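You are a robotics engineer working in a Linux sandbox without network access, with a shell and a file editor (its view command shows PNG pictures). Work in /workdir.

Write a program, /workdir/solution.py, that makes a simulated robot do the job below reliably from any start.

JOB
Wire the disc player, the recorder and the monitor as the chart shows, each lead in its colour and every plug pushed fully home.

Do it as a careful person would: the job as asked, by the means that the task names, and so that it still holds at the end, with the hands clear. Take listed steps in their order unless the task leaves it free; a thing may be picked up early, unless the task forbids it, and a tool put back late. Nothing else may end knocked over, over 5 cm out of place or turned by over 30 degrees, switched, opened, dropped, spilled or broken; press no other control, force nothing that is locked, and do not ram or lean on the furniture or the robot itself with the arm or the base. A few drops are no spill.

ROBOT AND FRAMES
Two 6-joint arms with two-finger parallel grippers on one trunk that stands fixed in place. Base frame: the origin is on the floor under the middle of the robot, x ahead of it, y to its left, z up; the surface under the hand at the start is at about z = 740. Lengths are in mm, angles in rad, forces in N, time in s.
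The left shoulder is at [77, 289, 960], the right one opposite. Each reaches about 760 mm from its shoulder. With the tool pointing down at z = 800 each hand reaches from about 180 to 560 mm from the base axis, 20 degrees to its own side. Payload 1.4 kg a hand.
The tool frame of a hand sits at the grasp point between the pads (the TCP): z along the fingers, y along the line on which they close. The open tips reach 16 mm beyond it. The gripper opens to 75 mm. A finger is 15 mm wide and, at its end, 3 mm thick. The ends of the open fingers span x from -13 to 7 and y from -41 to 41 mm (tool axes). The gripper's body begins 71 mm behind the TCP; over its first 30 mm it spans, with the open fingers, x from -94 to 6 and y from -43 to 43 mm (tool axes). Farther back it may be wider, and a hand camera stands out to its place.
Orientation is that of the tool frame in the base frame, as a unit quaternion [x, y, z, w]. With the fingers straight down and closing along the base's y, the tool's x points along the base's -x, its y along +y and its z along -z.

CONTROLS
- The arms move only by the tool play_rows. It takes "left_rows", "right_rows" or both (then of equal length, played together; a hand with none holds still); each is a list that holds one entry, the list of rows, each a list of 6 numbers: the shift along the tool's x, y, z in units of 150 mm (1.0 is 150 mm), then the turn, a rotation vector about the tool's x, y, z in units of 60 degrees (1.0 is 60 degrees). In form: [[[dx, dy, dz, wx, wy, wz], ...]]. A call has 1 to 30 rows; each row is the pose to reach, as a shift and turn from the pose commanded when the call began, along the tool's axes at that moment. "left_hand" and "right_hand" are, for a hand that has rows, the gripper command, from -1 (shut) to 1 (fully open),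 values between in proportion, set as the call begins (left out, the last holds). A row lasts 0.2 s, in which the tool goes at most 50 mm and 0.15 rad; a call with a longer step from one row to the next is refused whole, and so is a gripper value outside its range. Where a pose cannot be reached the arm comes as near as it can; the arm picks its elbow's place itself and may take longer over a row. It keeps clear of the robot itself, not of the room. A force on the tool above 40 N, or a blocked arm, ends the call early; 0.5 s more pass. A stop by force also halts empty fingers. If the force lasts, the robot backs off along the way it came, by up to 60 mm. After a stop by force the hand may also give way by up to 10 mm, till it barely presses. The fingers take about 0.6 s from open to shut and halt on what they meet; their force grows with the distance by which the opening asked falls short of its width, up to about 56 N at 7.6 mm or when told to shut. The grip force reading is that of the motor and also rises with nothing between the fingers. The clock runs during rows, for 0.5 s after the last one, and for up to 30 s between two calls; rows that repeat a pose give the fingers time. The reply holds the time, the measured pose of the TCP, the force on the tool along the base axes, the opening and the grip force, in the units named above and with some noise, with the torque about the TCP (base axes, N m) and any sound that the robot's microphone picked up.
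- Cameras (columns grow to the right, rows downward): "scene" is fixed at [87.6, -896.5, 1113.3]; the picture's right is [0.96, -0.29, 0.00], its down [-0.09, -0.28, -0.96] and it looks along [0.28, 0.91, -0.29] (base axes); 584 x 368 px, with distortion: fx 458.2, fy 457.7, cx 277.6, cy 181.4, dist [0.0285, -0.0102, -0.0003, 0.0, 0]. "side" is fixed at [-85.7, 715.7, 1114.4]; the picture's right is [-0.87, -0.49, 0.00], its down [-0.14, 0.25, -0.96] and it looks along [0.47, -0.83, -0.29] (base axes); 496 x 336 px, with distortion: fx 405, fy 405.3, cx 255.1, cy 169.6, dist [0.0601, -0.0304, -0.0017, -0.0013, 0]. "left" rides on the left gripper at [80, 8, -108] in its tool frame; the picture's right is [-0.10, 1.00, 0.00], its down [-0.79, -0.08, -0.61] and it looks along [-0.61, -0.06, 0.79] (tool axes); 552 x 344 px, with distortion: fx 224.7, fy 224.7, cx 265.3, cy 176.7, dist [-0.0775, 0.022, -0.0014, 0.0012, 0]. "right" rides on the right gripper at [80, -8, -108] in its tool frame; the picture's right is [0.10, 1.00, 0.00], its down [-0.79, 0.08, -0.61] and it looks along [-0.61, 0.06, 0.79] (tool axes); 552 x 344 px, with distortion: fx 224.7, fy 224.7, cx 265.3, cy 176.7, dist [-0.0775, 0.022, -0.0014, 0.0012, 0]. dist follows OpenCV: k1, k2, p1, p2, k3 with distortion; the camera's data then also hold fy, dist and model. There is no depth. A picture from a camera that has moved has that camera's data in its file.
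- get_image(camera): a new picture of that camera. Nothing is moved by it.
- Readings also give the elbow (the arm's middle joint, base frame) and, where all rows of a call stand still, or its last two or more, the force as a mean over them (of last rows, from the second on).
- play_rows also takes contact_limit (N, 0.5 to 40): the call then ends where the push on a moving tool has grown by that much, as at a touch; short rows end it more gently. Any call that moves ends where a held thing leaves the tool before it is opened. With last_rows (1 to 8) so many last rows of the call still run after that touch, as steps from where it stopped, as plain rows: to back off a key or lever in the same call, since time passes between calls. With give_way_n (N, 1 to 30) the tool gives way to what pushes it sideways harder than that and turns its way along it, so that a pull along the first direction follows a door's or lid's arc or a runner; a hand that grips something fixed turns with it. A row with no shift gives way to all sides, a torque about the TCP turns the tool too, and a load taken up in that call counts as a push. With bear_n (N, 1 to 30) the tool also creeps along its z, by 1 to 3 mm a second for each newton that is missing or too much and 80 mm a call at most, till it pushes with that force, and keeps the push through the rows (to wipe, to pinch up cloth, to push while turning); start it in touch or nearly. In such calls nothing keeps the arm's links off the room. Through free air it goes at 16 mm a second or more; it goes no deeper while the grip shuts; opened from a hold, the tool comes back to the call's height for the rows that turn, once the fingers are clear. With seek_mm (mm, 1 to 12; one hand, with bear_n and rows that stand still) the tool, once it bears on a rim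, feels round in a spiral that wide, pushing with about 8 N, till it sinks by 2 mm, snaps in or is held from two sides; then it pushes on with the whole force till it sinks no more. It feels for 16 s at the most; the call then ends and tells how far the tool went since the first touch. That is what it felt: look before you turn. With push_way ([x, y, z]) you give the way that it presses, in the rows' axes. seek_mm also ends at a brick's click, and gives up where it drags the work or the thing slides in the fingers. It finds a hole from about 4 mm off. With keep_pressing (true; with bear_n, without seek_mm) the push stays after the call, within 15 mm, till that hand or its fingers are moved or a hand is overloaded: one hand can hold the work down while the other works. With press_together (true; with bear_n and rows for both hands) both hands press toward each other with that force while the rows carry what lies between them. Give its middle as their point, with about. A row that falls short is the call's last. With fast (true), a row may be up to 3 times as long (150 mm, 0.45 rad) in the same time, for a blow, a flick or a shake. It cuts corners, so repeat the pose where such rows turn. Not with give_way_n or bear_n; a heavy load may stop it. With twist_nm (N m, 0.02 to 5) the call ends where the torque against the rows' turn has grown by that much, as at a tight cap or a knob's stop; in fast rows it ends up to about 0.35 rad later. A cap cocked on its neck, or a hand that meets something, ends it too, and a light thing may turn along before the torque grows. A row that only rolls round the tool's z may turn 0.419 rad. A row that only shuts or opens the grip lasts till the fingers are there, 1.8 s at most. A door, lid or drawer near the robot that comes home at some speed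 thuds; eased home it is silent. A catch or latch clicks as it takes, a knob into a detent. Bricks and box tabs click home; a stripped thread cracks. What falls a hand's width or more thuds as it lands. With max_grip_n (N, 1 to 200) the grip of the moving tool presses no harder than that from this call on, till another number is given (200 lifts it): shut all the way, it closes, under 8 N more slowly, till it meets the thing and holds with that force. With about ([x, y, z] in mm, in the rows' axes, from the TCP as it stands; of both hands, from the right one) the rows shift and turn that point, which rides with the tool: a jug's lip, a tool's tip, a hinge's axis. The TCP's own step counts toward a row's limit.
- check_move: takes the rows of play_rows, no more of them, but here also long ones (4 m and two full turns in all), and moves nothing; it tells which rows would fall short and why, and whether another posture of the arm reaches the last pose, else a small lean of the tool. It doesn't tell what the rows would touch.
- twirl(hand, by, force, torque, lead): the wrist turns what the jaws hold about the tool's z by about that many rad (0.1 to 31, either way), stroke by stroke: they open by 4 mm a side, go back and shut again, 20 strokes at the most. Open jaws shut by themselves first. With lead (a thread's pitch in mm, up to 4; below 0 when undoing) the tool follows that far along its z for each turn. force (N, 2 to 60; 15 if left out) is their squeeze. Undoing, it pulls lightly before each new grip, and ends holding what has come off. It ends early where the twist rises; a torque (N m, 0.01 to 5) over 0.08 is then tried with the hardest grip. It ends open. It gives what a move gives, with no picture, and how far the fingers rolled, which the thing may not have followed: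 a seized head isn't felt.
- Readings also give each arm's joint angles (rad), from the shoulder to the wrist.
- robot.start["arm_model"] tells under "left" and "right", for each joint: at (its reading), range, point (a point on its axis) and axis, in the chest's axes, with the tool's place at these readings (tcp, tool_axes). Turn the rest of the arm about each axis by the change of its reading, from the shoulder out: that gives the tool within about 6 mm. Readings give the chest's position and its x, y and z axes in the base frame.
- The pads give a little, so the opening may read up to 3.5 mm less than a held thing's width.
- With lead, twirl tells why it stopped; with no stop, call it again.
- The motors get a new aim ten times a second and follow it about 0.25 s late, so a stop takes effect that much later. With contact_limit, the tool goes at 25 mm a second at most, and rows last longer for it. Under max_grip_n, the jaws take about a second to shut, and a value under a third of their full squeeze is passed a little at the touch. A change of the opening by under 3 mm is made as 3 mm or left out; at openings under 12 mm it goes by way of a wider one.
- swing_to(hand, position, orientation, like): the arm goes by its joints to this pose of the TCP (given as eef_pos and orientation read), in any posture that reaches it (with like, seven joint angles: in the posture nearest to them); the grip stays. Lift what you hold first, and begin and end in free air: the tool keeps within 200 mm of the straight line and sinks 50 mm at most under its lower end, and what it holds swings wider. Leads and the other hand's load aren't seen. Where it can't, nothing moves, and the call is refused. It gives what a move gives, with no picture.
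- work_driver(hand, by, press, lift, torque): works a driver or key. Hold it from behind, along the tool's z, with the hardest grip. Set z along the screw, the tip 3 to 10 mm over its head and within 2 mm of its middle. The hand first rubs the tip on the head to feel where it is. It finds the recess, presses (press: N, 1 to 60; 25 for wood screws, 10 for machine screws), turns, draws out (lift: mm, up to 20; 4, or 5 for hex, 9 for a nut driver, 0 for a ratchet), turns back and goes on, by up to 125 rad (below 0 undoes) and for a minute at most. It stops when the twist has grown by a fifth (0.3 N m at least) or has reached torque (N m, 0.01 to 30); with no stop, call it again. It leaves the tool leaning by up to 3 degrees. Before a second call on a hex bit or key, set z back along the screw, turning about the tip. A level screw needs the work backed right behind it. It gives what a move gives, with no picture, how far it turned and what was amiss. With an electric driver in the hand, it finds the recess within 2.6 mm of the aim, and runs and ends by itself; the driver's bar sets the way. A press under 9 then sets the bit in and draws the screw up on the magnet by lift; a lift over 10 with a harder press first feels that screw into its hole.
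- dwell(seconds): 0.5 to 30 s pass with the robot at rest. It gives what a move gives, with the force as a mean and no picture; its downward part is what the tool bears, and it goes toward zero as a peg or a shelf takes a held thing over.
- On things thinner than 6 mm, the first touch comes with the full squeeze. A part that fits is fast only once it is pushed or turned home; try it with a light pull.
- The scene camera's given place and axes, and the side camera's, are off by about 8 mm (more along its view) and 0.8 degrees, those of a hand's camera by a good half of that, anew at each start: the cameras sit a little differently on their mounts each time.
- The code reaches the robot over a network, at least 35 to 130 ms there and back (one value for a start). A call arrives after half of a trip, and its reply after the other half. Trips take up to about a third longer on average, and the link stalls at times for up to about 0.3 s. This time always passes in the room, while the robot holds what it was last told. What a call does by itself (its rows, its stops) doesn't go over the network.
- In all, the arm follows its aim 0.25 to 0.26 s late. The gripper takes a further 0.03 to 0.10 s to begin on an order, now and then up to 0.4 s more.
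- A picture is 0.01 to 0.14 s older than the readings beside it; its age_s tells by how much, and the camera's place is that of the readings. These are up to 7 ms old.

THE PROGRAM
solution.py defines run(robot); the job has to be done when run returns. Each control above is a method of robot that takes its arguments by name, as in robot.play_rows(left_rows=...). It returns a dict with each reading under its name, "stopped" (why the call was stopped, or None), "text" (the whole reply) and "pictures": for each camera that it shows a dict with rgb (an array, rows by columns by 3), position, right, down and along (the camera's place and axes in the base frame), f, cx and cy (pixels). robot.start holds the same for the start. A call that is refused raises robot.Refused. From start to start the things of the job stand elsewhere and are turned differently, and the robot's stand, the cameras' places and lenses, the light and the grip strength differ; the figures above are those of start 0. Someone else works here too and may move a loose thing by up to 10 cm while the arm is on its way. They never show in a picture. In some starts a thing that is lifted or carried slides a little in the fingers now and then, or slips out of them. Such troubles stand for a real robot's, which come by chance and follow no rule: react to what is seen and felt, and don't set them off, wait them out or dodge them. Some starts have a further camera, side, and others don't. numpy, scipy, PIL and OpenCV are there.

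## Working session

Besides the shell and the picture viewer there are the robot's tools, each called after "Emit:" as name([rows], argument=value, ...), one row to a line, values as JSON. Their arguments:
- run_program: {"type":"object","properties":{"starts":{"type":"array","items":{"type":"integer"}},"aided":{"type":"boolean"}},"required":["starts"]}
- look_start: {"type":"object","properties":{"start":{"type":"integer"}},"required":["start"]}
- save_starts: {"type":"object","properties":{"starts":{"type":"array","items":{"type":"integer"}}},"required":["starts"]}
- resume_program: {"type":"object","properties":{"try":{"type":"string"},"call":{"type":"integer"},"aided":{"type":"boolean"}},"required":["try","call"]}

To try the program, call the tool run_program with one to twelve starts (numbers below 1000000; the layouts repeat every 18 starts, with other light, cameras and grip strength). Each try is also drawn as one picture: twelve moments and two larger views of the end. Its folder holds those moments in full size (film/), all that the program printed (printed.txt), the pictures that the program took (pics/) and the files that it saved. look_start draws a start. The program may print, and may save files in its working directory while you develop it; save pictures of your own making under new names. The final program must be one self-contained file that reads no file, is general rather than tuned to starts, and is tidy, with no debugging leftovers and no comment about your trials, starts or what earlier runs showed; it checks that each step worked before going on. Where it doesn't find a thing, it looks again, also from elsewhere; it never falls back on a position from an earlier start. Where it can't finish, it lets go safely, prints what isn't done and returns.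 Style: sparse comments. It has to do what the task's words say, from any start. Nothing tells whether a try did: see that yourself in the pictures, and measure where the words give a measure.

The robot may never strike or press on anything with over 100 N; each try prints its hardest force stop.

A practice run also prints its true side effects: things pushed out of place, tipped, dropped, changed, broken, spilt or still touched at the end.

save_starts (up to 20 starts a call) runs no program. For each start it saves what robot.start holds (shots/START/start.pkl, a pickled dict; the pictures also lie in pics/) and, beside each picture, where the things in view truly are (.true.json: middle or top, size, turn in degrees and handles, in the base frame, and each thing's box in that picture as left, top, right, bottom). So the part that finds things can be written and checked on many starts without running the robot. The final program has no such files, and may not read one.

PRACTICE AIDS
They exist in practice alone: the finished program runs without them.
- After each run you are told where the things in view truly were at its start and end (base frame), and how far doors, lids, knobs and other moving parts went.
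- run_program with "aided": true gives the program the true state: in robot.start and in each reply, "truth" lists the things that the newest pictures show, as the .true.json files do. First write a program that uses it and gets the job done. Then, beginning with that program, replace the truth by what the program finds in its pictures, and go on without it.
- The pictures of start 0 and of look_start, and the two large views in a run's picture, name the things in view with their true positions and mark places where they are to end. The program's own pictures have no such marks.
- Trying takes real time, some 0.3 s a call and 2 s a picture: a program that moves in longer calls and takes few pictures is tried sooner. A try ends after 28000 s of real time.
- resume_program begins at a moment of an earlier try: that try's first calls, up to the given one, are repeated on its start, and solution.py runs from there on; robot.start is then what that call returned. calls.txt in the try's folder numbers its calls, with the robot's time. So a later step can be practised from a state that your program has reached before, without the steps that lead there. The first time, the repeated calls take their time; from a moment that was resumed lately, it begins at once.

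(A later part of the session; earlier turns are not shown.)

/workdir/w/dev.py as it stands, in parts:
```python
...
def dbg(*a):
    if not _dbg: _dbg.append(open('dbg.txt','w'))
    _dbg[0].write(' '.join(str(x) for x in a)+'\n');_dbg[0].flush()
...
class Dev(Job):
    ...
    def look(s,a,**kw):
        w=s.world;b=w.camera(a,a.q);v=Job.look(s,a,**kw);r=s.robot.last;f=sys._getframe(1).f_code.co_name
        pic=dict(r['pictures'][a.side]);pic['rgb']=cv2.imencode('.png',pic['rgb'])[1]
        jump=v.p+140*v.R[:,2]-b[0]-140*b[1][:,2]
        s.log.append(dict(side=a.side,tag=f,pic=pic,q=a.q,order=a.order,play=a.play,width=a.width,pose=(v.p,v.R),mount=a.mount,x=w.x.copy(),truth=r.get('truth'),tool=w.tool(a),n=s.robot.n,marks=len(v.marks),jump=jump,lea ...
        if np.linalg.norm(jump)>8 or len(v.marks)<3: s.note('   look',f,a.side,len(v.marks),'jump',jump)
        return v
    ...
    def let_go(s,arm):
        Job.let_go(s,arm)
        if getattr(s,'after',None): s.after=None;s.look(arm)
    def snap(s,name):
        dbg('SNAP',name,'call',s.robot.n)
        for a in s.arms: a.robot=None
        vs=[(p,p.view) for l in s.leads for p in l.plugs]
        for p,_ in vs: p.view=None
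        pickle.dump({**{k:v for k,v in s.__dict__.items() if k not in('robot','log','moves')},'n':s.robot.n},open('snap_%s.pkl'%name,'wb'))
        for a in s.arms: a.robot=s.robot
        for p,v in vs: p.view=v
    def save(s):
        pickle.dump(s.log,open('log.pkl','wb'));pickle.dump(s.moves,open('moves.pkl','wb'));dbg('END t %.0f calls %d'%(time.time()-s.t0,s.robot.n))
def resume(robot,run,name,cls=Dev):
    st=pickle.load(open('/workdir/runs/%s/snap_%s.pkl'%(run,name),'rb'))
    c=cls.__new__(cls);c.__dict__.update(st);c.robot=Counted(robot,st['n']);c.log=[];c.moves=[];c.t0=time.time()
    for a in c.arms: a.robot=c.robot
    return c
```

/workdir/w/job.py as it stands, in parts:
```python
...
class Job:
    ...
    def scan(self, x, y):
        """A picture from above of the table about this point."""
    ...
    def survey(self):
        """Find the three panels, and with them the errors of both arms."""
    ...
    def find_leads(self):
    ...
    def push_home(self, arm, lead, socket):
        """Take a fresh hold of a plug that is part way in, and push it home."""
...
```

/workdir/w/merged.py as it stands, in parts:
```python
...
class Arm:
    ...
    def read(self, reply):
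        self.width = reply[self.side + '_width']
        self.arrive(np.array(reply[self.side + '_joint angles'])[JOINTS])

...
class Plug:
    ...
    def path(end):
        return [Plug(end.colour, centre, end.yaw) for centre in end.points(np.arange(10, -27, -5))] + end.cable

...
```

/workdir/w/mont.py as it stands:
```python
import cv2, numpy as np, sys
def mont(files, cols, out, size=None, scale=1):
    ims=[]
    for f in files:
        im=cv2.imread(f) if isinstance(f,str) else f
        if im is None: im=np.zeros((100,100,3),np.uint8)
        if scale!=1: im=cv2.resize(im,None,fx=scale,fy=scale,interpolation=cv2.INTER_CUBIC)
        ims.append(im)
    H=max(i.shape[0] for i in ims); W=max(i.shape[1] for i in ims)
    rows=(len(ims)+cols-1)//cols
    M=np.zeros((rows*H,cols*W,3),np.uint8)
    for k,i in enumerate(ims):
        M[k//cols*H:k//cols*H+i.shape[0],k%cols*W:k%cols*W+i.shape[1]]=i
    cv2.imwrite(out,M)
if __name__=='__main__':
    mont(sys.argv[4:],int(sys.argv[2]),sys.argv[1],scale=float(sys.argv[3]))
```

Emit:
run_program(starts=[117,118,119,120,121,122,123,124,125], aided=false)

```text
start 117: the program ran to its end; ended at 1129 s after 631 calls; force stops 0; side effects: none; picture: runs/055_start117/film.png
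truly, at the start (base frame, mm): yellow lead middle [336.0, 314.0, 743.0]; yellow plug middle [444.0, 346.0, 746.0], turned -94.0 degrees; yellow plug middle [438.0, 266.0, 746.0], turned -94.0 degrees; white lead middle [320.0, 122.0, 744.0]; white plug middle [420.0, 162.0, 746.0], turned -89.0 degrees; white plug middle [423.0, 83.0, 747.0], turned -93.0 degrees; red lead middle [257.0, 220.0, 742.0]; red plug middle [370.0, 215.0, 746.0], turned -112.0 degrees; red plug middle [342.0, 160.0, 750.0], turned -101.0 degrees; black lead middle [388.0, 92.0, 743.0]; black plug middle [493.0, 120.0, 746.0], turned -96.0 degrees; black plug middle [480.0, 41.0, 746.0], turned -97.0 degrees; yellow lead middle [245.0, -123.0, 741.0]; yellow plug middle [357.0, -120.0, 746.0], turned -109.0 degrees; yellow plug middle [331.0, -195.0, 746.0], turned -109.0 degrees; white lead middle [366.0, -37.0, 743.0]
truly, at the end (base frame, mm): yellow lead middle [440.0, 306.0, 763.0]; yellow plug middle [535.0, 390.0, 785.0], turned -90.0 degrees; yellow plug middle [536.0, 220.0, 785.0], turned -90.0 degrees; white lead middle [443.0, 266.0, 767.0]; white plug middle [536.0, 350.0, 785.0], turned -90.0 degrees; white plug middle [536.0, 180.0, 785.0], turned -90.0 degrees; red lead middle [441.0, 229.0, 763.0]; red plug middle [536.0, 310.0, 785.0], turned -90.0 degrees; red plug middle [535.0, 140.0, 785.0], turned -91.0 degrees; black lead middle [428.0, -122.0, 764.0]; black plug middle [534.0, -75.0, 785.0], turned -90.0 degrees; black plug middle [512.0, -180.0, 785.0], turned -90.0 degrees; yellow lead middle [443.0, -100.0, 766.0]; yellow plug middle [536.0, 10.0, 785.0], turned -89.0 degrees; yellow plug middle [515.0, -222.0, 785.0], turned -90.0 degrees; white lead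 middle [448.0, -142.0, 766.0]
Trying again: a red plug had moved
Trying again: a cable lay beside a red plug
Trying again: a red plug had moved
Trying again: a red lead was missed
Trying again: the fingers did not get down beside a red lead
Trying again: a black plug had moved

start 118: the program ran to its end; ended at 828 s after 455 calls; force stops 0; side effects: none; picture: runs/055_start118/film.png
truly, at the start (base frame, mm): yellow lead middle [241.0, 248.0, 741.0]; yellow plug middle [345.0, 292.0, 746.0], turned -88.0 degrees; yellow plug middle [348.0, 213.0, 747.0], turned -88.0 degrees; white lead middle [360.0, 121.0, 743.0]; white plug middle [469.0, 122.0, 746.0], turned -111.0 degrees; white plug middle [441.0, 47.0, 746.0], turned -111.0 degrees; red lead middle [378.0, 257.0, 743.0]; red plug middle [492.0, 292.0, 746.0], turned -124.0 degrees; red plug middle [446.0, 226.0, 746.0], turned -124.0 degrees; black lead middle [365.0, -80.0, 747.0]; black plug middle [436.0, -1.0, 746.0], turned -66.0 degrees; black plug middle [469.0, -74.0, 746.0], turned -66.0 degrees; yellow lead middle [369.0, -359.0, 743.0]; yellow plug middle [449.0, -281.0, 746.0], turned -67.0 degrees; yellow plug middle [481.0, -354.0, 746.0], turned -67.0 degrees; white lead middle [277.0, -116.0, 743.0]
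truly, at the end (base frame, mm): yellow lead middle [458.0, 220.0, 772.0]; yellow plug middle [536.0, 340.0, 785.0], turned -89.0 degrees; yellow plug middle [536.0, 170.0, 785.0], turned -90.0 degrees; white lead middle [446.0, 203.0, 770.0]; white plug middle [536.0, 300.0, 785.0], turned -89.0 degrees; white plug middle [536.0, 130.0, 785.0], turned -90.0 degrees; red lead middle [446.0, 175.0, 766.0]; red plug middle [536.0, 260.0, 785.0], turned -91.0 degrees; red plug middle [536.0, 91.0, 785.0], turned -91.0 degrees; black lead middle [434.0, -177.0, 762.0]; black plug middle [534.0, -125.0, 785.0], turned -90.0 degrees; black plug middle [522.0, -233.0, 785.0], turned -91.0 degrees; yellow lead middle [446.0, -153.0, 770.0]; yellow plug middle [536.0, -40.0, 785.0], turned -89.0 degrees; yellow plug middle [523.0, -275.0, 785.0], turned -92.0 degrees; white lead middle [450.0, -197.0, 773.0]
Trying again: a cable caught

start 119: the program ran to its end; ended at 1048 s after 585 calls; force stops 0; side effects: none; picture: runs/055_start119/film.png
truly, at the start (base frame, mm): yellow lead middle [317.0, 126.0, 743.0]; yellow plug middle [407.0, 193.0, 746.0], turned -74.0 degrees; yellow plug middle [429.0, 117.0, 746.0], turned -75.0 degrees; white lead middle [395.0, -5.0, 743.0]; white plug middle [495.0, 40.0, 746.0], turned -87.0 degrees; white plug middle [499.0, -40.0, 746.0], turned -87.0 degrees; red lead middle [293.0, -3.0, 746.0]; red plug middle [389.0, 38.0, 750.0], turned 124.0 degrees; red plug middle [381.0, -30.0, 746.0], turned 60.0 degrees; black lead middle [374.0, -108.0, 743.0]; black plug middle [481.0, -115.0, 746.0], turned -116.0 degrees; black plug middle [446.0, -187.0, 746.0], turned -116.0 degrees; yellow lead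 middle [394.0, -455.0, 743.0]; yellow plug middle [497.0, -409.0, 746.0], turned -87.0 degrees; yellow plug middle [501.0, -489.0, 746.0], turned -87.0 degrees; white lead middle [317.0, -257.0, 743.0]
truly, at the end (base frame, mm): yellow lead middle [429.0, 151.0, 763.0]; yellow plug middle [511.0, 244.0, 785.0], turned -86.0 degrees; yellow plug middle [536.0, 70.0, 785.0], turned -90.0 degrees; white lead middle [436.0, 111.0, 762.0]; white plug middle [513.0, 204.0, 785.0], turned -87.0 degrees; white plug middle [536.0, 30.0, 785.0], turned -90.0 degrees; red lead middle [432.0, 70.0, 767.0]; red plug middle [536.0, -10.0, 785.0], turned 90.0 degrees; red plug middle [515.0, 164.0, 785.0], turned 93.0 degrees; black lead middle [446.0, -259.0, 759.0]; black plug middle [533.0, -225.0, 784.0], turned -91.0 degrees; black plug middle [533.0, -325.0, 785.0], turned -91.0 degrees; yellow lead middle [455.0, -255.0, 763.0]; yellow plug middle [536.0, -140.0, 785.0], turned -91.0 degrees; yellow plug middle [536.0, -367.0, 785.0], turned -90.0 degrees; white lead middle [460.0, -285.0, 762.0]
Trying again: a red plug had moved
Trying again: a cable lay beside a red plug
Trying again: the fingers did not get down beside a yellow lead
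Trying again: a yellow lead was missed
Put off: a yellow plug lies out of reach
Trying again: a cable hung over a yellow plug
Trying again: a cable caught
Trying again: a cable caught

start 120: the program ran to its end; ended at 1126 s after 608 calls; force stops 1, the hardest at 40 N; side effects: none; picture: runs/055_start120/film.png
truly, at the start (base frame, mm): yellow lead middle [358.0, 481.0, 743.0]; yellow plug middle [455.0, 539.0, 746.0], turned -80.0 degrees; yellow plug middle [469.0, 460.0, 746.0], turned -80.0 degrees; white lead middle [375.0, 175.0, 743.0]; white plug middle [464.0, 237.0, 746.0], turned -77.0 degrees; white plug middle [483.0, 160.0, 746.0], turned -76.0 degrees; red lead middle [315.0, 344.0, 743.0]; red plug middle [426.0, 328.0, 746.0], turned -119.0 degrees; red plug middle [387.0, 258.0, 746.0], turned -119.0 degrees; black lead middle [292.0, 156.0, 744.0]; black plug middle [394.0, 191.0, 747.0], turned -91.0 degrees; black plug middle [390.0, 112.0, 746.0], turned -93.0 degrees; yellow lead middle [237.0, -143.0, 741.0]; yellow plug middle [337.0, -91.0, 747.0], turned -84.0 degrees; yellow plug middle [346.0, -170.0, 746.0], turned -83.0 degrees; white lead middle [352.0, -86.0, 743.0]
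truly, at the end (base frame, mm): yellow lead middle [447.0, 355.0, 763.0]; yellow plug middle [549.0, 440.0, 785.0], turned -86.0 degrees; yellow plug middle [536.0, 270.0, 785.0], turned -90.0 degrees; white lead middle [452.0, 314.0, 766.0]; white plug middle [552.0, 401.0, 785.0], turned -86.0 degrees; white plug middle [536.0, 230.0, 785.0], turned -91.0 degrees; red lead middle [450.0, 276.0, 763.0]; red plug middle [554.0, 360.0, 785.0], turned -86.0 degrees; red plug middle [536.0, 190.0, 785.0], turned -90.0 degrees; black lead middle [432.0, -75.0, 770.0]; black plug middle [534.0, -25.0, 785.0], turned -90.0 degrees; black plug middle [525.0, -131.0, 785.0], turned -92.0 degrees; yellow lead middle [449.0, -62.0, 765.0]; yellow plug middle [536.0, 60.0, 785.0], turned -90.0 degrees; yellow plug middle [526.0, -173.0, 785.0], turned -92.0 degrees; white lead middle [452.0, -89.0, 772.0]
Trying again: a cable caught
Trying again: a cable caught

start 121: the program ran to its end; ended at 837 s after 474 calls; force stops 0; side effects: none; picture: runs/055_start121/film.png
truly, at the start (base frame, mm): yellow lead middle [261.0, 393.0, 743.0]; yellow plug middle [370.0, 424.0, 746.0], turned -95.0 degrees; yellow plug middle [363.0, 344.0, 746.0], turned -95.0 degrees; white lead middle [254.0, 123.0, 746.0]; white plug middle [355.0, 165.0, 747.0], turned -88.0 degrees; white plug middle [356.0, 85.0, 747.0], turned -89.0 degrees; red lead middle [332.0, 179.0, 744.0]; red plug middle [427.0, 242.0, 746.0], turned -78.0 degrees; red plug middle [441.0, 165.0, 746.0], turned -75.0 degrees; black lead middle [334.0, 88.0, 744.0]; black plug middle [441.0, 77.0, 746.0], turned -114.0 degrees; black plug middle [404.0, 8.0, 746.0], turned -118.0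 degrees; yellow lead middle [295.0, -242.0, 743.0]; yellow plug middle [407.0, -250.0, 746.0], turned -115.0 degrees; yellow plug middle [373.0, -323.0, 746.0], turned -115.0 degrees; white lead middle [314.0, -117.0, 743.0]
truly, at the end (base frame, mm): yellow lead middle [393.0, 304.0, 764.0]; yellow plug middle [493.0, 388.0, 785.0], turned -86.0 degrees; yellow plug middle [485.0, 220.0, 785.0], turned -90.0 degrees; white lead middle [399.0, 267.0, 763.0]; white plug middle [495.0, 348.0, 785.0], turned -86.0 degrees; white plug middle [486.0, 180.0, 785.0], turned -90.0 degrees; red lead middle [412.0, 199.0, 758.0]; red plug middle [498.0, 308.0, 785.0], turned -85.0 degrees; red plug middle [486.0, 140.0, 785.0], turned -90.0 degrees; black lead middle [381.0, -111.0, 766.0]; black plug middle [484.0, -75.0, 785.0], turned -90.0 degrees; black plug middle [463.0, -175.0, 785.0], turned -91.0 degrees; yellow lead middle [392.0, -98.0, 763.0]; yellow plug middle [486.0, 10.0, 785.0], turned -89.0 degrees; yellow plug middle [464.0, -217.0, 785.0], turned -92.0 degrees; white lead middle [397.0, -140.0, 763.0]
Trying again: a black lead was missed

start 122: the program ran to its end; ended at 919 s after 501 calls; force stops 1, the hardest at 40 N; side effects: none; picture: runs/055_start122/film.png
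truly, at the start (base frame, mm): yellow lead middle [286.0, 409.0, 743.0]; yellow plug middle [398.0, 419.0, 746.0], turned -106.0 degrees; yellow plug middle [376.0, 342.0, 746.0], turned -106.0 degrees; white lead middle [334.0, 118.0, 743.0]; white plug middle [436.0, 158.0, 746.0], turned -89.0 degrees; white plug middle [436.0, 78.0, 746.0], turned -89.0 degrees; red lead middle [285.0, 268.0, 743.0]; red plug middle [393.0, 300.0, 746.0], turned -95.0 degrees; red plug middle [387.0, 220.0, 746.0], turned -94.0 degrees; black lead middle [362.0, -3.0, 743.0]; black plug middle [457.0, 46.0, 746.0], turned -84.0 degrees; black plug middle [465.0, -33.0, 746.0], turned -84.0 degrees; yellow lead middle [271.0, -256.0, 743.0]; yellow plug middle [364.0, -193.0, 746.0], turned -77.0 degrees; yellow plug middle [382.0, -271.0, 746.0], turned -77.0 degrees; white lead middle [268.0, -35.0, 743.0]
truly, at the end (base frame, mm): yellow lead middle [403.0, 306.0, 764.0]; yellow plug middle [501.0, 390.0, 785.0], turned -86.0 degrees; yellow plug middle [496.0, 221.0, 785.0], turned -89.0 degrees; white lead middle [410.0, 263.0, 763.0]; white plug middle [504.0, 351.0, 785.0], turned -86.0 degrees; white plug middle [496.0, 181.0, 785.0], turned -89.0 degrees; red lead middle [430.0, 221.0, 775.0]; red plug middle [507.0, 311.0, 785.0], turned -86.0 degrees; red plug middle [497.0, 141.0, 785.0], turned -89.0 degrees; black lead middle [438.0, -139.0, 764.0]; black plug middle [533.0, -175.0, 785.0], turned -91.0 degrees; black plug middle [498.0, -75.0, 785.0], turned -89.0 degrees; yellow lead middle [432.0, -108.0, 770.0]; yellow plug middle [499.0, 10.0, 785.0], turned -88.0 degrees; yellow plug middle [536.0, -217.0, 785.0], turned -91.0 degrees; white lead middle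 [438.0, -148.0, 766.0]
Trying again: a cable caught
Trying again: a cable caught
Trying again: a black plug had moved

start 123: the program ran to its end; ended at 998 s after 550 calls; force stops 0; side effects: none; picture: runs/055_start123/film.png
truly, at the start (base frame, mm): yellow lead middle [288.0, 301.0, 743.0]; yellow plug middle [394.0, 342.0, 746.0], turned -88.0 degrees; yellow plug middle [391.0, 261.0, 747.0], turned -90.0 degrees; white lead middle [299.0, 150.0, 744.0]; white plug middle [407.0, 166.0, 746.0], turned -103.0 degrees; white plug middle [388.0, 88.0, 747.0], turned -103.0 degrees; red lead middle [392.0, 255.0, 743.0]; red plug middle [476.0, 331.0, 746.0], turned -69.0 degrees; red plug middle [505.0, 256.0, 746.0], turned -69.0 degrees; black lead middle [362.0, 64.0, 743.0]; black plug middle [464.0, 96.0, 746.0], turned -94.0 degrees; black plug middle [458.0, 16.0, 746.0], turned -94.0 degrees; yellow lead middle [342.0, -277.0, 743.0]; yellow plug middle [433.0, -210.0, 746.0], turned -75.0 degrees; yellow plug middle [454.0, -288.0, 746.0], turned -75.0 degrees; white lead middle [385.0, -125.0, 743.0]
truly, at the end (base frame, mm): yellow lead middle [443.0, 303.0, 763.0]; yellow plug middle [538.0, 390.0, 785.0], turned -88.0 degrees; yellow plug middle [539.0, 222.0, 785.0], turned -91.0 degrees; white lead middle [446.0, 267.0, 767.0]; white plug middle [539.0, 351.0, 785.0], turned -88.0 degrees; white plug middle [539.0, 182.0, 785.0], turned -91.0 degrees; red lead middle [445.0, 233.0, 763.0]; red plug middle [540.0, 311.0, 785.0], turned -89.0 degrees; red plug middle [539.0, 142.0, 785.0], turned -91.0 degrees; black lead middle [454.0, -131.0, 763.0]; black plug middle [534.0, -73.0, 785.0], turned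 -91.0 degrees; black plug middle [562.0, -177.0, 785.0], turned -94.0 degrees; yellow lead middle [464.0, -104.0, 771.0]; yellow plug middle [537.0, 12.0, 785.0], turned -90.0 degrees; yellow plug middle [561.0, -218.0, 785.0], turned -94.0 degrees; white lead middle [469.0, -144.0, 766.0]
Trying again: a red plug had moved
Trying again: a cable lay beside a white plug
Trying again: a cable lay beside a yellow plug

start 124: the program ran to its end; ended at 1112 s after 595 calls; force stops 0; side effects: none; picture: runs/055_start124/film.png
truly, at the start (base frame, mm): yellow lead middle [287.0, 332.0, 743.0]; yellow plug middle [382.0, 393.0, 746.0], turned -79.0 degrees; yellow plug middle [398.0, 314.0, 746.0], turned -79.0 degrees; white lead middle [311.0, 124.0, 743.0]; white plug middle [419.0, 137.0, 746.0], turned -104.0 degrees; white plug middle [399.0, 60.0, 746.0], turned -104.0 degrees; red lead middle [353.0, 230.0, 743.0]; red plug middle [459.0, 267.0, 746.0], turned -91.0 degrees; red plug middle [457.0, 187.0, 746.0], turned -91.0 degrees; black lead middle [336.0, -88.0, 743.0]; black plug middle [404.0, -5.0, 746.0], turned -61.0 degrees; black plug middle [442.0, -75.0, 746.0], turned -61.0 degrees; yellow lead middle [374.0, -282.0, 743.0]; yellow plug middle [487.0, -290.0, 746.0], turned -115.0 degrees; yellow plug middle [453.0, -362.0, 746.0], turned -115.0 degrees; white lead middle [323.0, -218.0, 744.0]
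truly, at the end (base frame, mm): yellow lead middle [425.0, 260.0, 763.0]; yellow plug middle [536.0, 340.0, 785.0], turned -90.0 degrees; yellow plug middle [502.0, 171.0, 785.0], turned -90.0 degrees; white lead middle [429.0, 219.0, 762.0]; white plug middle [536.0, 300.0, 785.0], turned -89.0 degrees; white plug middle [502.0, 131.0, 785.0], turned -89.0 degrees; red lead middle [431.0, 193.0, 764.0]; red plug middle [536.0, 260.0, 785.0], turned -90.0 degrees; red plug middle [503.0, 91.0, 785.0], turned -90.0 degrees; black lead middle [466.0, -212.0, 776.0]; black plug middle [503.0, -124.0, 785.0], turned -88.0 degrees; black plug middle [534.0, -225.0, 785.0], turned -90.0 degrees; yellow lead middle [434.0, -157.0, 773.0]; yellow plug middle [504.0, -39.0, 785.0], turned -89.0 degrees; yellow plug middle [536.0, -267.0, 785.0], turned -90.0 degrees; white lead middle [447.0, -204.0, 758.0]
Trying again: a cable lay beside a red plug
Trying again: the fingers did not get down beside a red lead
Trying again: a lead slipped out
Trying again: a red lead was missed
Put off: a red plug lies out of reach
Trying again: the fingers did not get down beside a yellow lead
Trying again: the fingers did not get down beside a red lead
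Trying again: a cable caught
Trying again: a cable caught
Trying again: a cable caught

start 125: the program ran to its end; ended at 1095 s after 575 calls; force stops 0; side effects: none; picture: runs/055_start125/film.png
truly, at the start (base frame, mm): yellow lead middle [295.0, 300.0, 743.0]; yellow plug middle [407.0, 308.0, 746.0], turned -107.0 degrees; yellow plug middle [383.0, 232.0, 746.0], turned -107.0 degrees; white lead middle [289.0, 11.0, 743.0]; white plug middle [398.0, 15.0, 746.0], turned -109.0 degrees; white plug middle [372.0, -60.0, 746.0], turned -109.0 degrees; red lead middle [287.0, 182.0, 743.0]; red plug middle [399.0, 175.0, 746.0], turned -114.0 degrees; red plug middle [367.0, 102.0, 746.0], turned -114.0 degrees; black lead middle [306.0, -138.0, 743.0]; black plug middle [408.0, -106.0, 746.0], turned -94.0 degrees; black plug middle [402.0, -186.0, 746.0], turned -94.0 degrees; yellow lead middle [254.0, -459.0, 744.0]; yellow plug middle [327.0, -373.0, 747.0], turned -61.0 degrees; yellow plug middle [365.0, -444.0, 746.0], turned -62.0 degrees; white lead middle [320.0, -377.0, 743.0]
truly, at the end (base frame, mm): yellow lead middle [367.0, 163.0, 769.0]; yellow plug middle [486.0, 240.0, 785.0], turned -90.0 degrees; yellow plug middle [437.0, 69.0, 785.0], turned -89.0 degrees; white lead middle [376.0, 100.0, 774.0]; white plug middle [486.0, 200.0, 785.0], turned -90.0 degrees; white plug middle [438.0, 29.0, 785.0], turned -89.0 degrees; red lead middle [369.0, 88.0, 767.0]; red plug middle [486.0, 160.0, 785.0], turned -90.0 degrees; red plug middle [439.0, -11.0, 785.0], turned -89.0 degrees; black lead middle [371.0, -291.0, 762.0]; black plug middle [442.0, -226.0, 784.0], turned -89.0 degrees; black plug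 middle [484.0, -325.0, 785.0], turned -90.0 degrees; yellow lead middle [378.0, -256.0, 771.0]; yellow plug middle [443.0, -141.0, 785.0], turned -88.0 degrees; yellow plug middle [486.0, -366.0, 785.0], turned -91.0 degrees; white lead middle [386.0, -302.0, 768.0]
Trying again: a cable caught
Trying again: a cable caught
Trying again: a cable caught
Trying again: a cable caught
```

```bash
cd /workdir/w; for f in core plugs job; do cp $f.py ${f}_v7.py; done; cp ../solution.py solution_v7.py; cmp merged.py ../solution.py && echo same
cat > ends.py <<'EOF'
import sys,glob,cv2,numpy as np
from mont import mont
runs=[r for a in sys.argv[1:] for r in sorted(glob.glob('/workdir/runs/%s*'%a))];ims=[]
for r in runs:
    f=sorted(glob.glob(r+'/pics/*_right.png'))[-1]
    im=cv2.imread(f)[::-1,::-1][90:250,130:490]
    im=cv2.resize(np.clip(im*1.3,0,255).astype(np.uint8),None,fx=1.7,fy=1.7,interpolation=cv2.INTER_CUBIC)
    cv2.putText(im,r.split('start')[-1]+' '+f.split('/')[-1][:3],(4,16),0,.6,(0,255,0),2);ims.append(im)
mont(ims,3,'a.png')
EOF
python3 ends.py 054 055
```

```text
same
```

View /workdir/w/a.png

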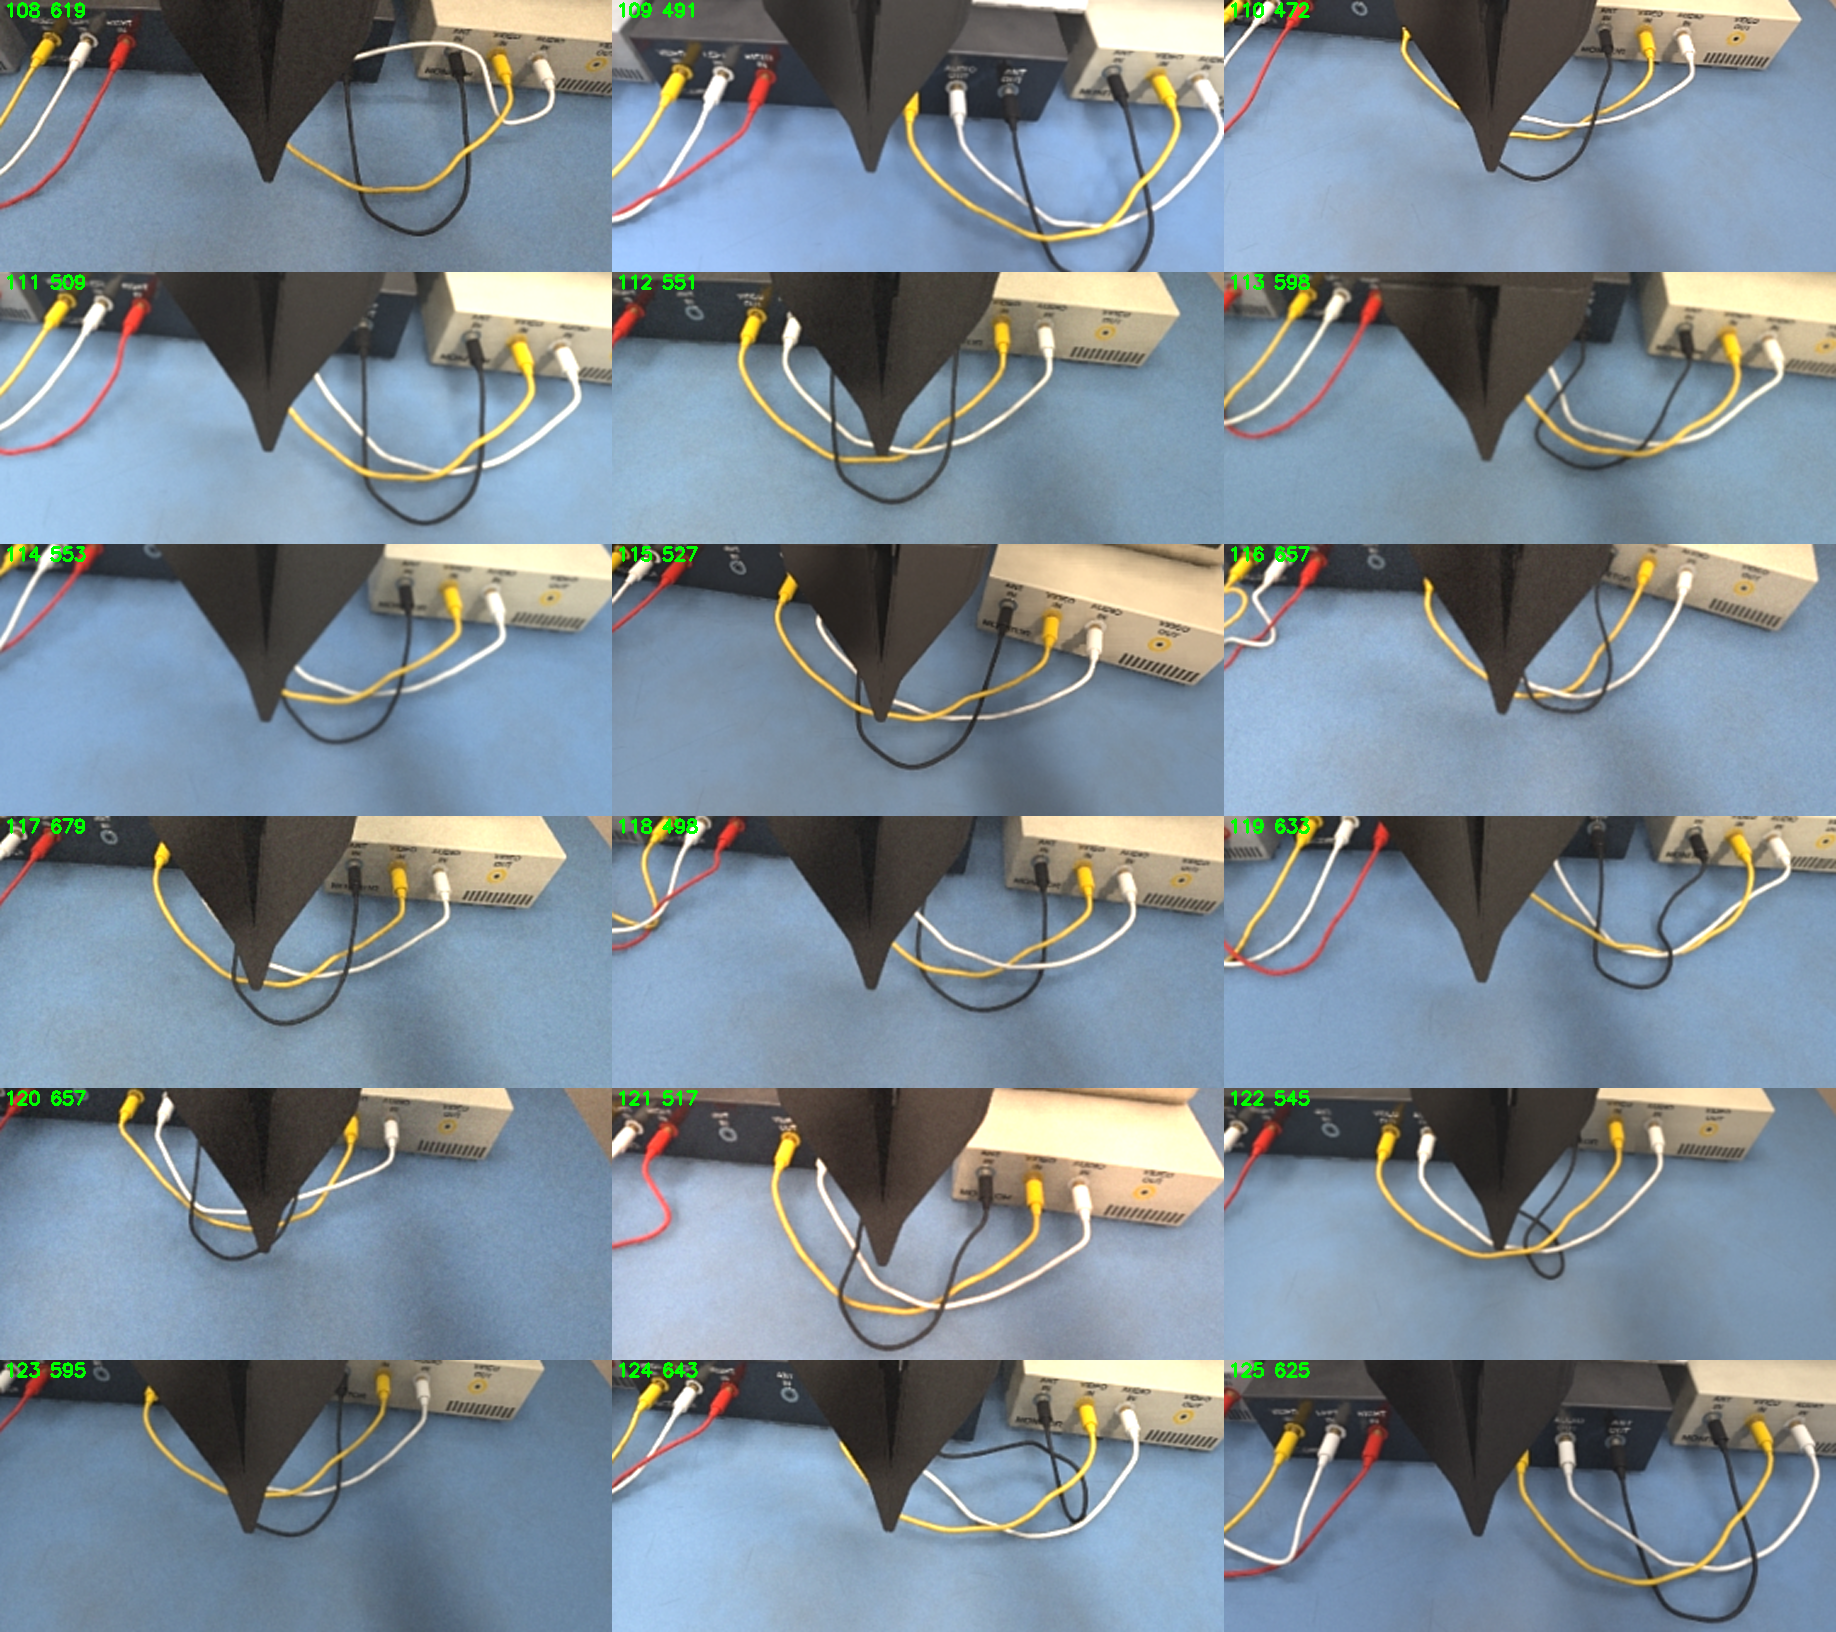

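```bash
cd /workdir/w; cat > ends2.py <<'EOF'
import sys,glob,cv2,numpy as np
from mont import mont
runs=[r for a in sys.argv[1:] for r in sorted(glob.glob('/workdir/runs/%s*'%a))];ims=[]
for r in runs:
    f=sorted(glob.glob(r+'/pics/*_right.png'))[-2]
    im=cv2.imread(f)[::-1,::-1][65:175,70:280]
    im=cv2.resize(np.clip(im*1.4,0,255).astype(np.uint8),None,fx=2.2,fy=2.2,interpolation=cv2.INTER_CUBIC)
    cv2.putText(im,r.split('start')[-1]+' '+f.split('/')[-1][:3],(4,16),0,.6,(0,255,0),2);ims.append(im)
mont(ims,4,'a.png')
EOF
python3 ends2.py 054 055; grep -l "Not \|Stopped\|Traceback" /workdir/runs/05[45]*/printed.txt; cat /workdir/runs/05[45]*/printed.txt | sed 's/yellow\|white\|red\|black//' | sort | uniq -c | sort -rn; for d in /workdir/runs/05[45]*; do echo -n "$(cat $d/printed.txt | grep -c .) "; done
```

```text
     25 Trying again: a cable caught
     12 Trying again: a cable lay beside a  plug
      9 Trying again: the fingers did not get down beside a  lead
      9 Trying again: a  plug had moved
      5 Trying again: a  lead was missed
      3 Put off: a  plug lies out of reach
      1 Trying again: a lead slipped out
      1 Trying again: a cable hung over a  plug
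      1 Trying again: a  plug sat askew in the fingers
3 0 0 0 3 7 4 2 9 6 1 8 2 1 3 3 10 4 
```

View /workdir/w/a.png

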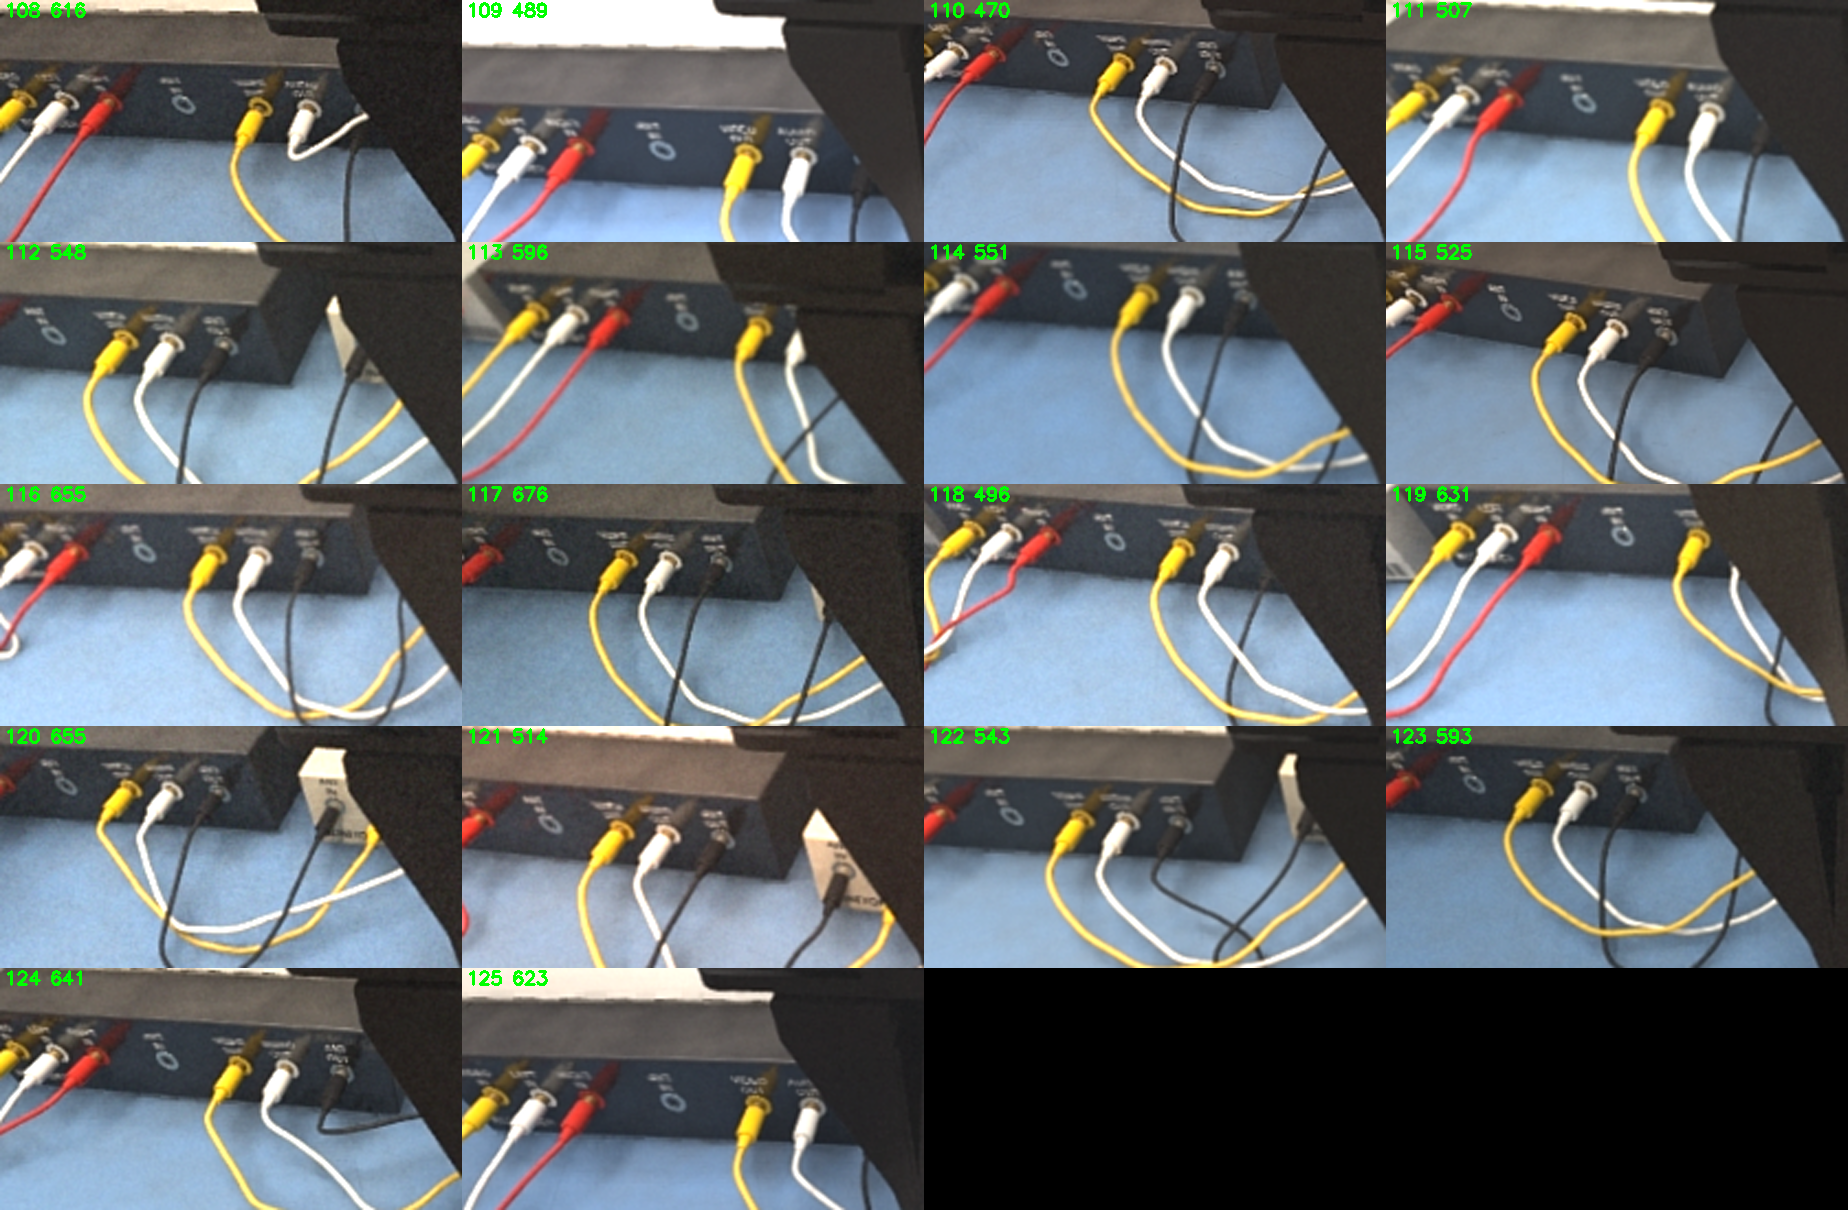

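```bash
cd /workdir/w; python3 - <<'EOF'
import glob,cv2,numpy as np
from mont import mont
ims=[]
for r in ('054_start113','055_start119','054_start108'):
    for f in sorted(glob.glob('/workdir/runs/%s/pics/*_left.png'%r))[-3:-2]:
        im=cv2.imread(f)[::-1,::-1][60:190,290:530]
        im=cv2.resize(np.clip(im*1.3,0,255).astype(np.uint8),None,fx=2.5,fy=2.5,interpolation=cv2.INTER_CUBIC)
        cv2.putText(im,r[-3:]+' '+f.split('/')[-1][:3],(4,16),0,.6,(0,255,0),2);ims.append(im)
mont(ims,3,'a.png')
EOF
tail -3 /workdir/runs/054_start108/calls.txt
cat > ../solution.py <<'EOF'
import sys; sys.path.insert(0,'/workdir/w')
from dev import *
def run(robot):
    c=Dev(robot)
    c.survey();c.find_leads();c.snap('found');c.save()
EOF
```

```text
569 971.1 s play_rows
570 971.2 s get_image
571 973.7 s play_rows
```

View /workdir/w/a.png

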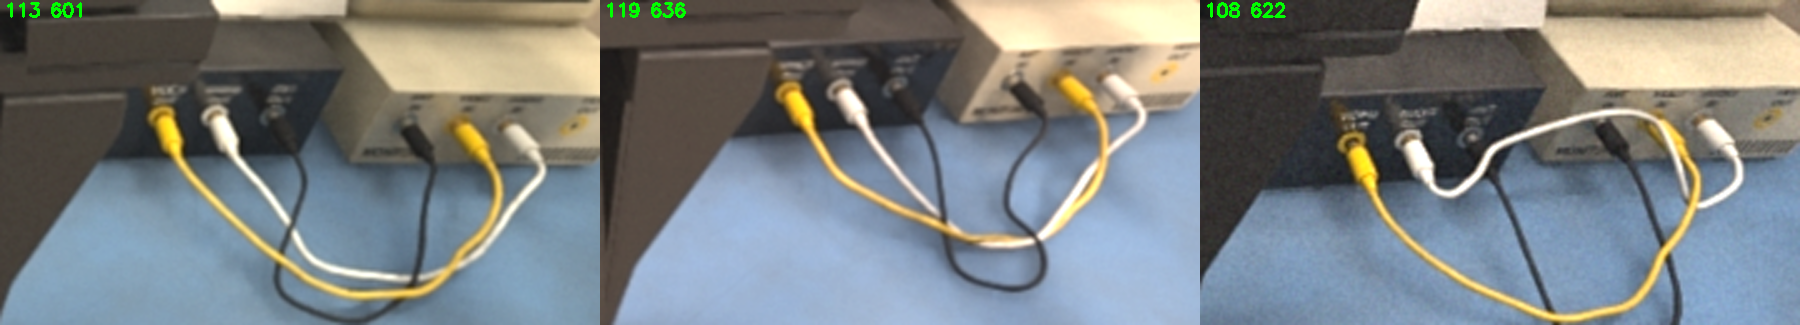

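Emit:
run_program(starts=[108], aided=true)

```text
start 108: the program ran to its end; ended at 79 s after 26 calls; force stops 0; side effects: none; picture: runs/056_start108/film.png
truly, at the start (base frame, mm): yellow lead middle [302.0, 311.0, 743.0]; yellow plug middle [411.0, 338.0, 746.0], turned -97.0 degrees; yellow plug middle [401.0, 259.0, 746.0], turned -97.0 degrees; white lead middle [298.0, -35.0, 744.0]; white plug middle [397.0, -16.0, 746.0], turned -108.0 degrees; white plug middle [394.0, -103.0, 746.0], turned -107.0 degrees; red lead middle [313.0, 193.0, 743.0]; red plug middle [421.0, 224.0, 746.0], turned -95.0 degrees; red plug middle [414.0, 144.0, 746.0], turned -95.0 degrees; black lead middle [336.0, -97.0, 743.0]; black plug middle [440.0, -71.0, 746.0], turned -98.0 degrees; black plug middle [429.0, -151.0, 746.0], turned -98.0 degrees; yellow lead middle [332.0, -415.0, 743.0]; yellow plug middle [437.0, -374.0, 746.0], turned -90.0 degrees; yellow plug middle [437.0, -454.0, 746.0], turned -90.0 degrees; white lead middle [283.0, -183.0, 743.0]
truly, at the end (base frame, mm): yellow lead middle [302.0, 311.0, 743.0]; yellow plug middle [411.0, 338.0, 746.0], turned -97.0 degrees; yellow plug middle [401.0, 259.0, 746.0], turned -97.0 degrees; white lead middle [298.0, -35.0, 744.0]; white plug middle [397.0, -16.0, 746.0], turned -108.0 degrees; white plug middle [394.0, -103.0, 746.0], turned -107.0 degrees; red lead middle [313.0, 193.0, 743.0]; red plug middle [421.0, 224.0, 746.0], turned -95.0 degrees; red plug middle [414.0, 144.0, 746.0], turned -95.0 degrees; black lead middle [336.0, -97.0, 743.0]; black plug middle [440.0, -71.0, 746.0], turned -98.0 degrees; black plug middle [429.0, -151.0, 746.0], turned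 -98.0 degrees; yellow lead middle [332.0, -415.0, 743.0]; yellow plug middle [437.0, -374.0, 746.0], turned -90.0 degrees; yellow plug middle [437.0, -454.0, 746.0], turned -90.0 degrees; white lead middle [283.0, -183.0, 743.0]
```

```bash
cd /workdir; cat > solution.py <<'EOF'
import sys; sys.path.insert(0,'/workdir/w')
from dev import *
def run(robot):
    c=resume(robot,'056_start108','found');c.now='yellow'
    for a in c.arms: a.read(robot.start);a.order=a.q.copy()
    def show(tag):
        T=c.robot.get_image(camera='right').get('truth') or []
        dbg(tag,[(t['name'][:3],t['centre'],t['yaw'],t['tilt']) for t in T if 'plug' in t['name'] and t['centre'][1]<130])
    try:
        c.scan(0,-120);c.scan(0,-120);show('before')
        lead=c.leads[5];s=(1,'VIDEO OUT');lead.unsure=[s];a=c.arms[1]
        c.push_home(a,lead,s);c.let_go(a);c.look(a);c.scan(0,-120);show('after')
    finally: c.save()
EOF
```

```text
(no output)
```

Emit:
resume_program(try="054_start108", call=571, aided=true)

```text
start 108: the program ran to its end; ended at 1032 s after 26 calls; force stops 0; side effects: none; picture: runs/057_start108/film.png
truly, at the start (base frame, mm): yellow lead middle [302.0, 311.0, 743.0]; yellow plug middle [411.0, 338.0, 746.0], turned -97.0 degrees; yellow plug middle [401.0, 259.0, 746.0], turned -97.0 degrees; white lead middle [298.0, -35.0, 744.0]; white plug middle [397.0, -16.0, 746.0], turned -108.0 degrees; white plug middle [394.0, -103.0, 746.0], turned -107.0 degrees; red lead middle [313.0, 193.0, 743.0]; red plug middle [421.0, 224.0, 746.0], turned -95.0 degrees; red plug middle [414.0, 144.0, 746.0], turned -95.0 degrees; black lead middle [336.0, -97.0, 743.0]; black plug middle [440.0, -71.0, 746.0], turned -98.0 degrees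; black plug middle [429.0, -151.0, 746.0], turned -98.0 degrees; yellow lead middle [332.0, -415.0, 743.0]; yellow plug middle [437.0, -374.0, 746.0], turned -90.0 degrees; yellow plug middle [437.0, -454.0, 746.0], turned -90.0 degrees; white lead middle [283.0, -183.0, 743.0]
truly, at the end (base frame, mm): yellow lead middle [379.0, 197.0, 765.0]; yellow plug middle [463.0, 290.0, 785.0], turned -84.0 degrees; yellow plug middle [486.0, 120.0, 785.0], turned -90.0 degrees; white lead middle [383.0, 158.0, 768.0]; white plug middle [467.0, 251.0, 785.0], turned -84.0 degrees; white plug middle [485.0, 80.0, 785.0], turned -90.0 degrees; red lead middle [383.0, 120.0, 763.0]; red plug middle [471.0, 211.0, 785.0], turned -84.0 degrees; red plug middle [486.0, 40.0, 785.0], turned -90.0 degrees; black lead middle [395.0, -231.0, 762.0]; black plug middle [483.0, -175.0, 784.0], turned -90.0 degrees; black plug middle [496.0, -281.0, 784.0], turned -92.0 degrees; yellow lead middle [407.0, -206.0, 771.0]; yellow plug middle [487.0, -90.0, 785.0], turned -90.0 degrees; yellow plug middle [497.0, -323.0, 785.0], turned -93.0 degrees; white lead middle [460.0, -251.0, 796.0]
```

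```bash
cd /workdir; cp w/solution_v7.py solution.py; cat runs/057_start108/dbg.txt | cut -c1-600
```

```text
before [('yel', [486.0, 120.0, 785.0], -91.0, 90), ('whi', [485.0, 80.0, 785.0], -90.0, 90), ('red', [486.0, 40.0, 785.0], -90.0, 91), ('bla', [483.0, -175.0, 784.0], -90.0, 91), ('bla', [496.0, -281.0, 784.0], -92.0, 92), ('yel', [483.0, -91.0, 785.0], -89.0, 90), ('yel', [497.0, -323.0, 785.0], -93.0, 89)]
[32 #1]    move right [461.7 -92.5 835.7] err [-7.6 -0.7 -8. ]
[34 #2]    move right [476.9 -92.2 795.7] err [-6.1 -3.6 -5.1]
[36 #2] push 9 0 -0.10 [ 1.9  1.4 -5.1] 
[37 #2] push 11 0 -0.10 [ 2.4  1.9 -4.1] 
[38 #2] push 13 0 -0.10 [ 4.8  2.2 -3.8] 
[39 #2] push 15 0.22950819672131217 -0.24 [ 5.4  1.9 -4.9] 
[40 #2] push 17 2.229508196721312 -0.10 [ 5.5  1.6 -4.4] 
[41 #2] push 19 4.229508196721312 -0.10 [ 6.2  0.7 -4.1] 
[42 #2] push 21 6.229508196721312 -0.24 [ 6.   2.3 -5.7] 
[43 #2] push 23 8.229508196721312 -0.10 [ 6.3  2.2 -4.8] 
[44 #2] push 25 10.229508196721312 -0.10 [ 6.8  2.9 -4.3] 
[45 #2] PUSH HOME (1, 'VIDEO OUT') False
after [('yel', [486.0, 120.0, 785.0], -90.0, 90), ('whi', [485.0, 80.0, 785.0], -90.0, 90), ('red', [486.0, 40.0, 785.0], -90.0, 91), ('bla', [483.0, -175.0, 784.0], -90.0, 92), ('bla', [496.0, -281.0, 784.0], -92.0, 92), ('yel', [487.0, -90.0, 785.0], -90.0, 90), ('yel', [497.0, -323.0, 785.0], -93.0, 90)]
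END t 144 calls 52
```

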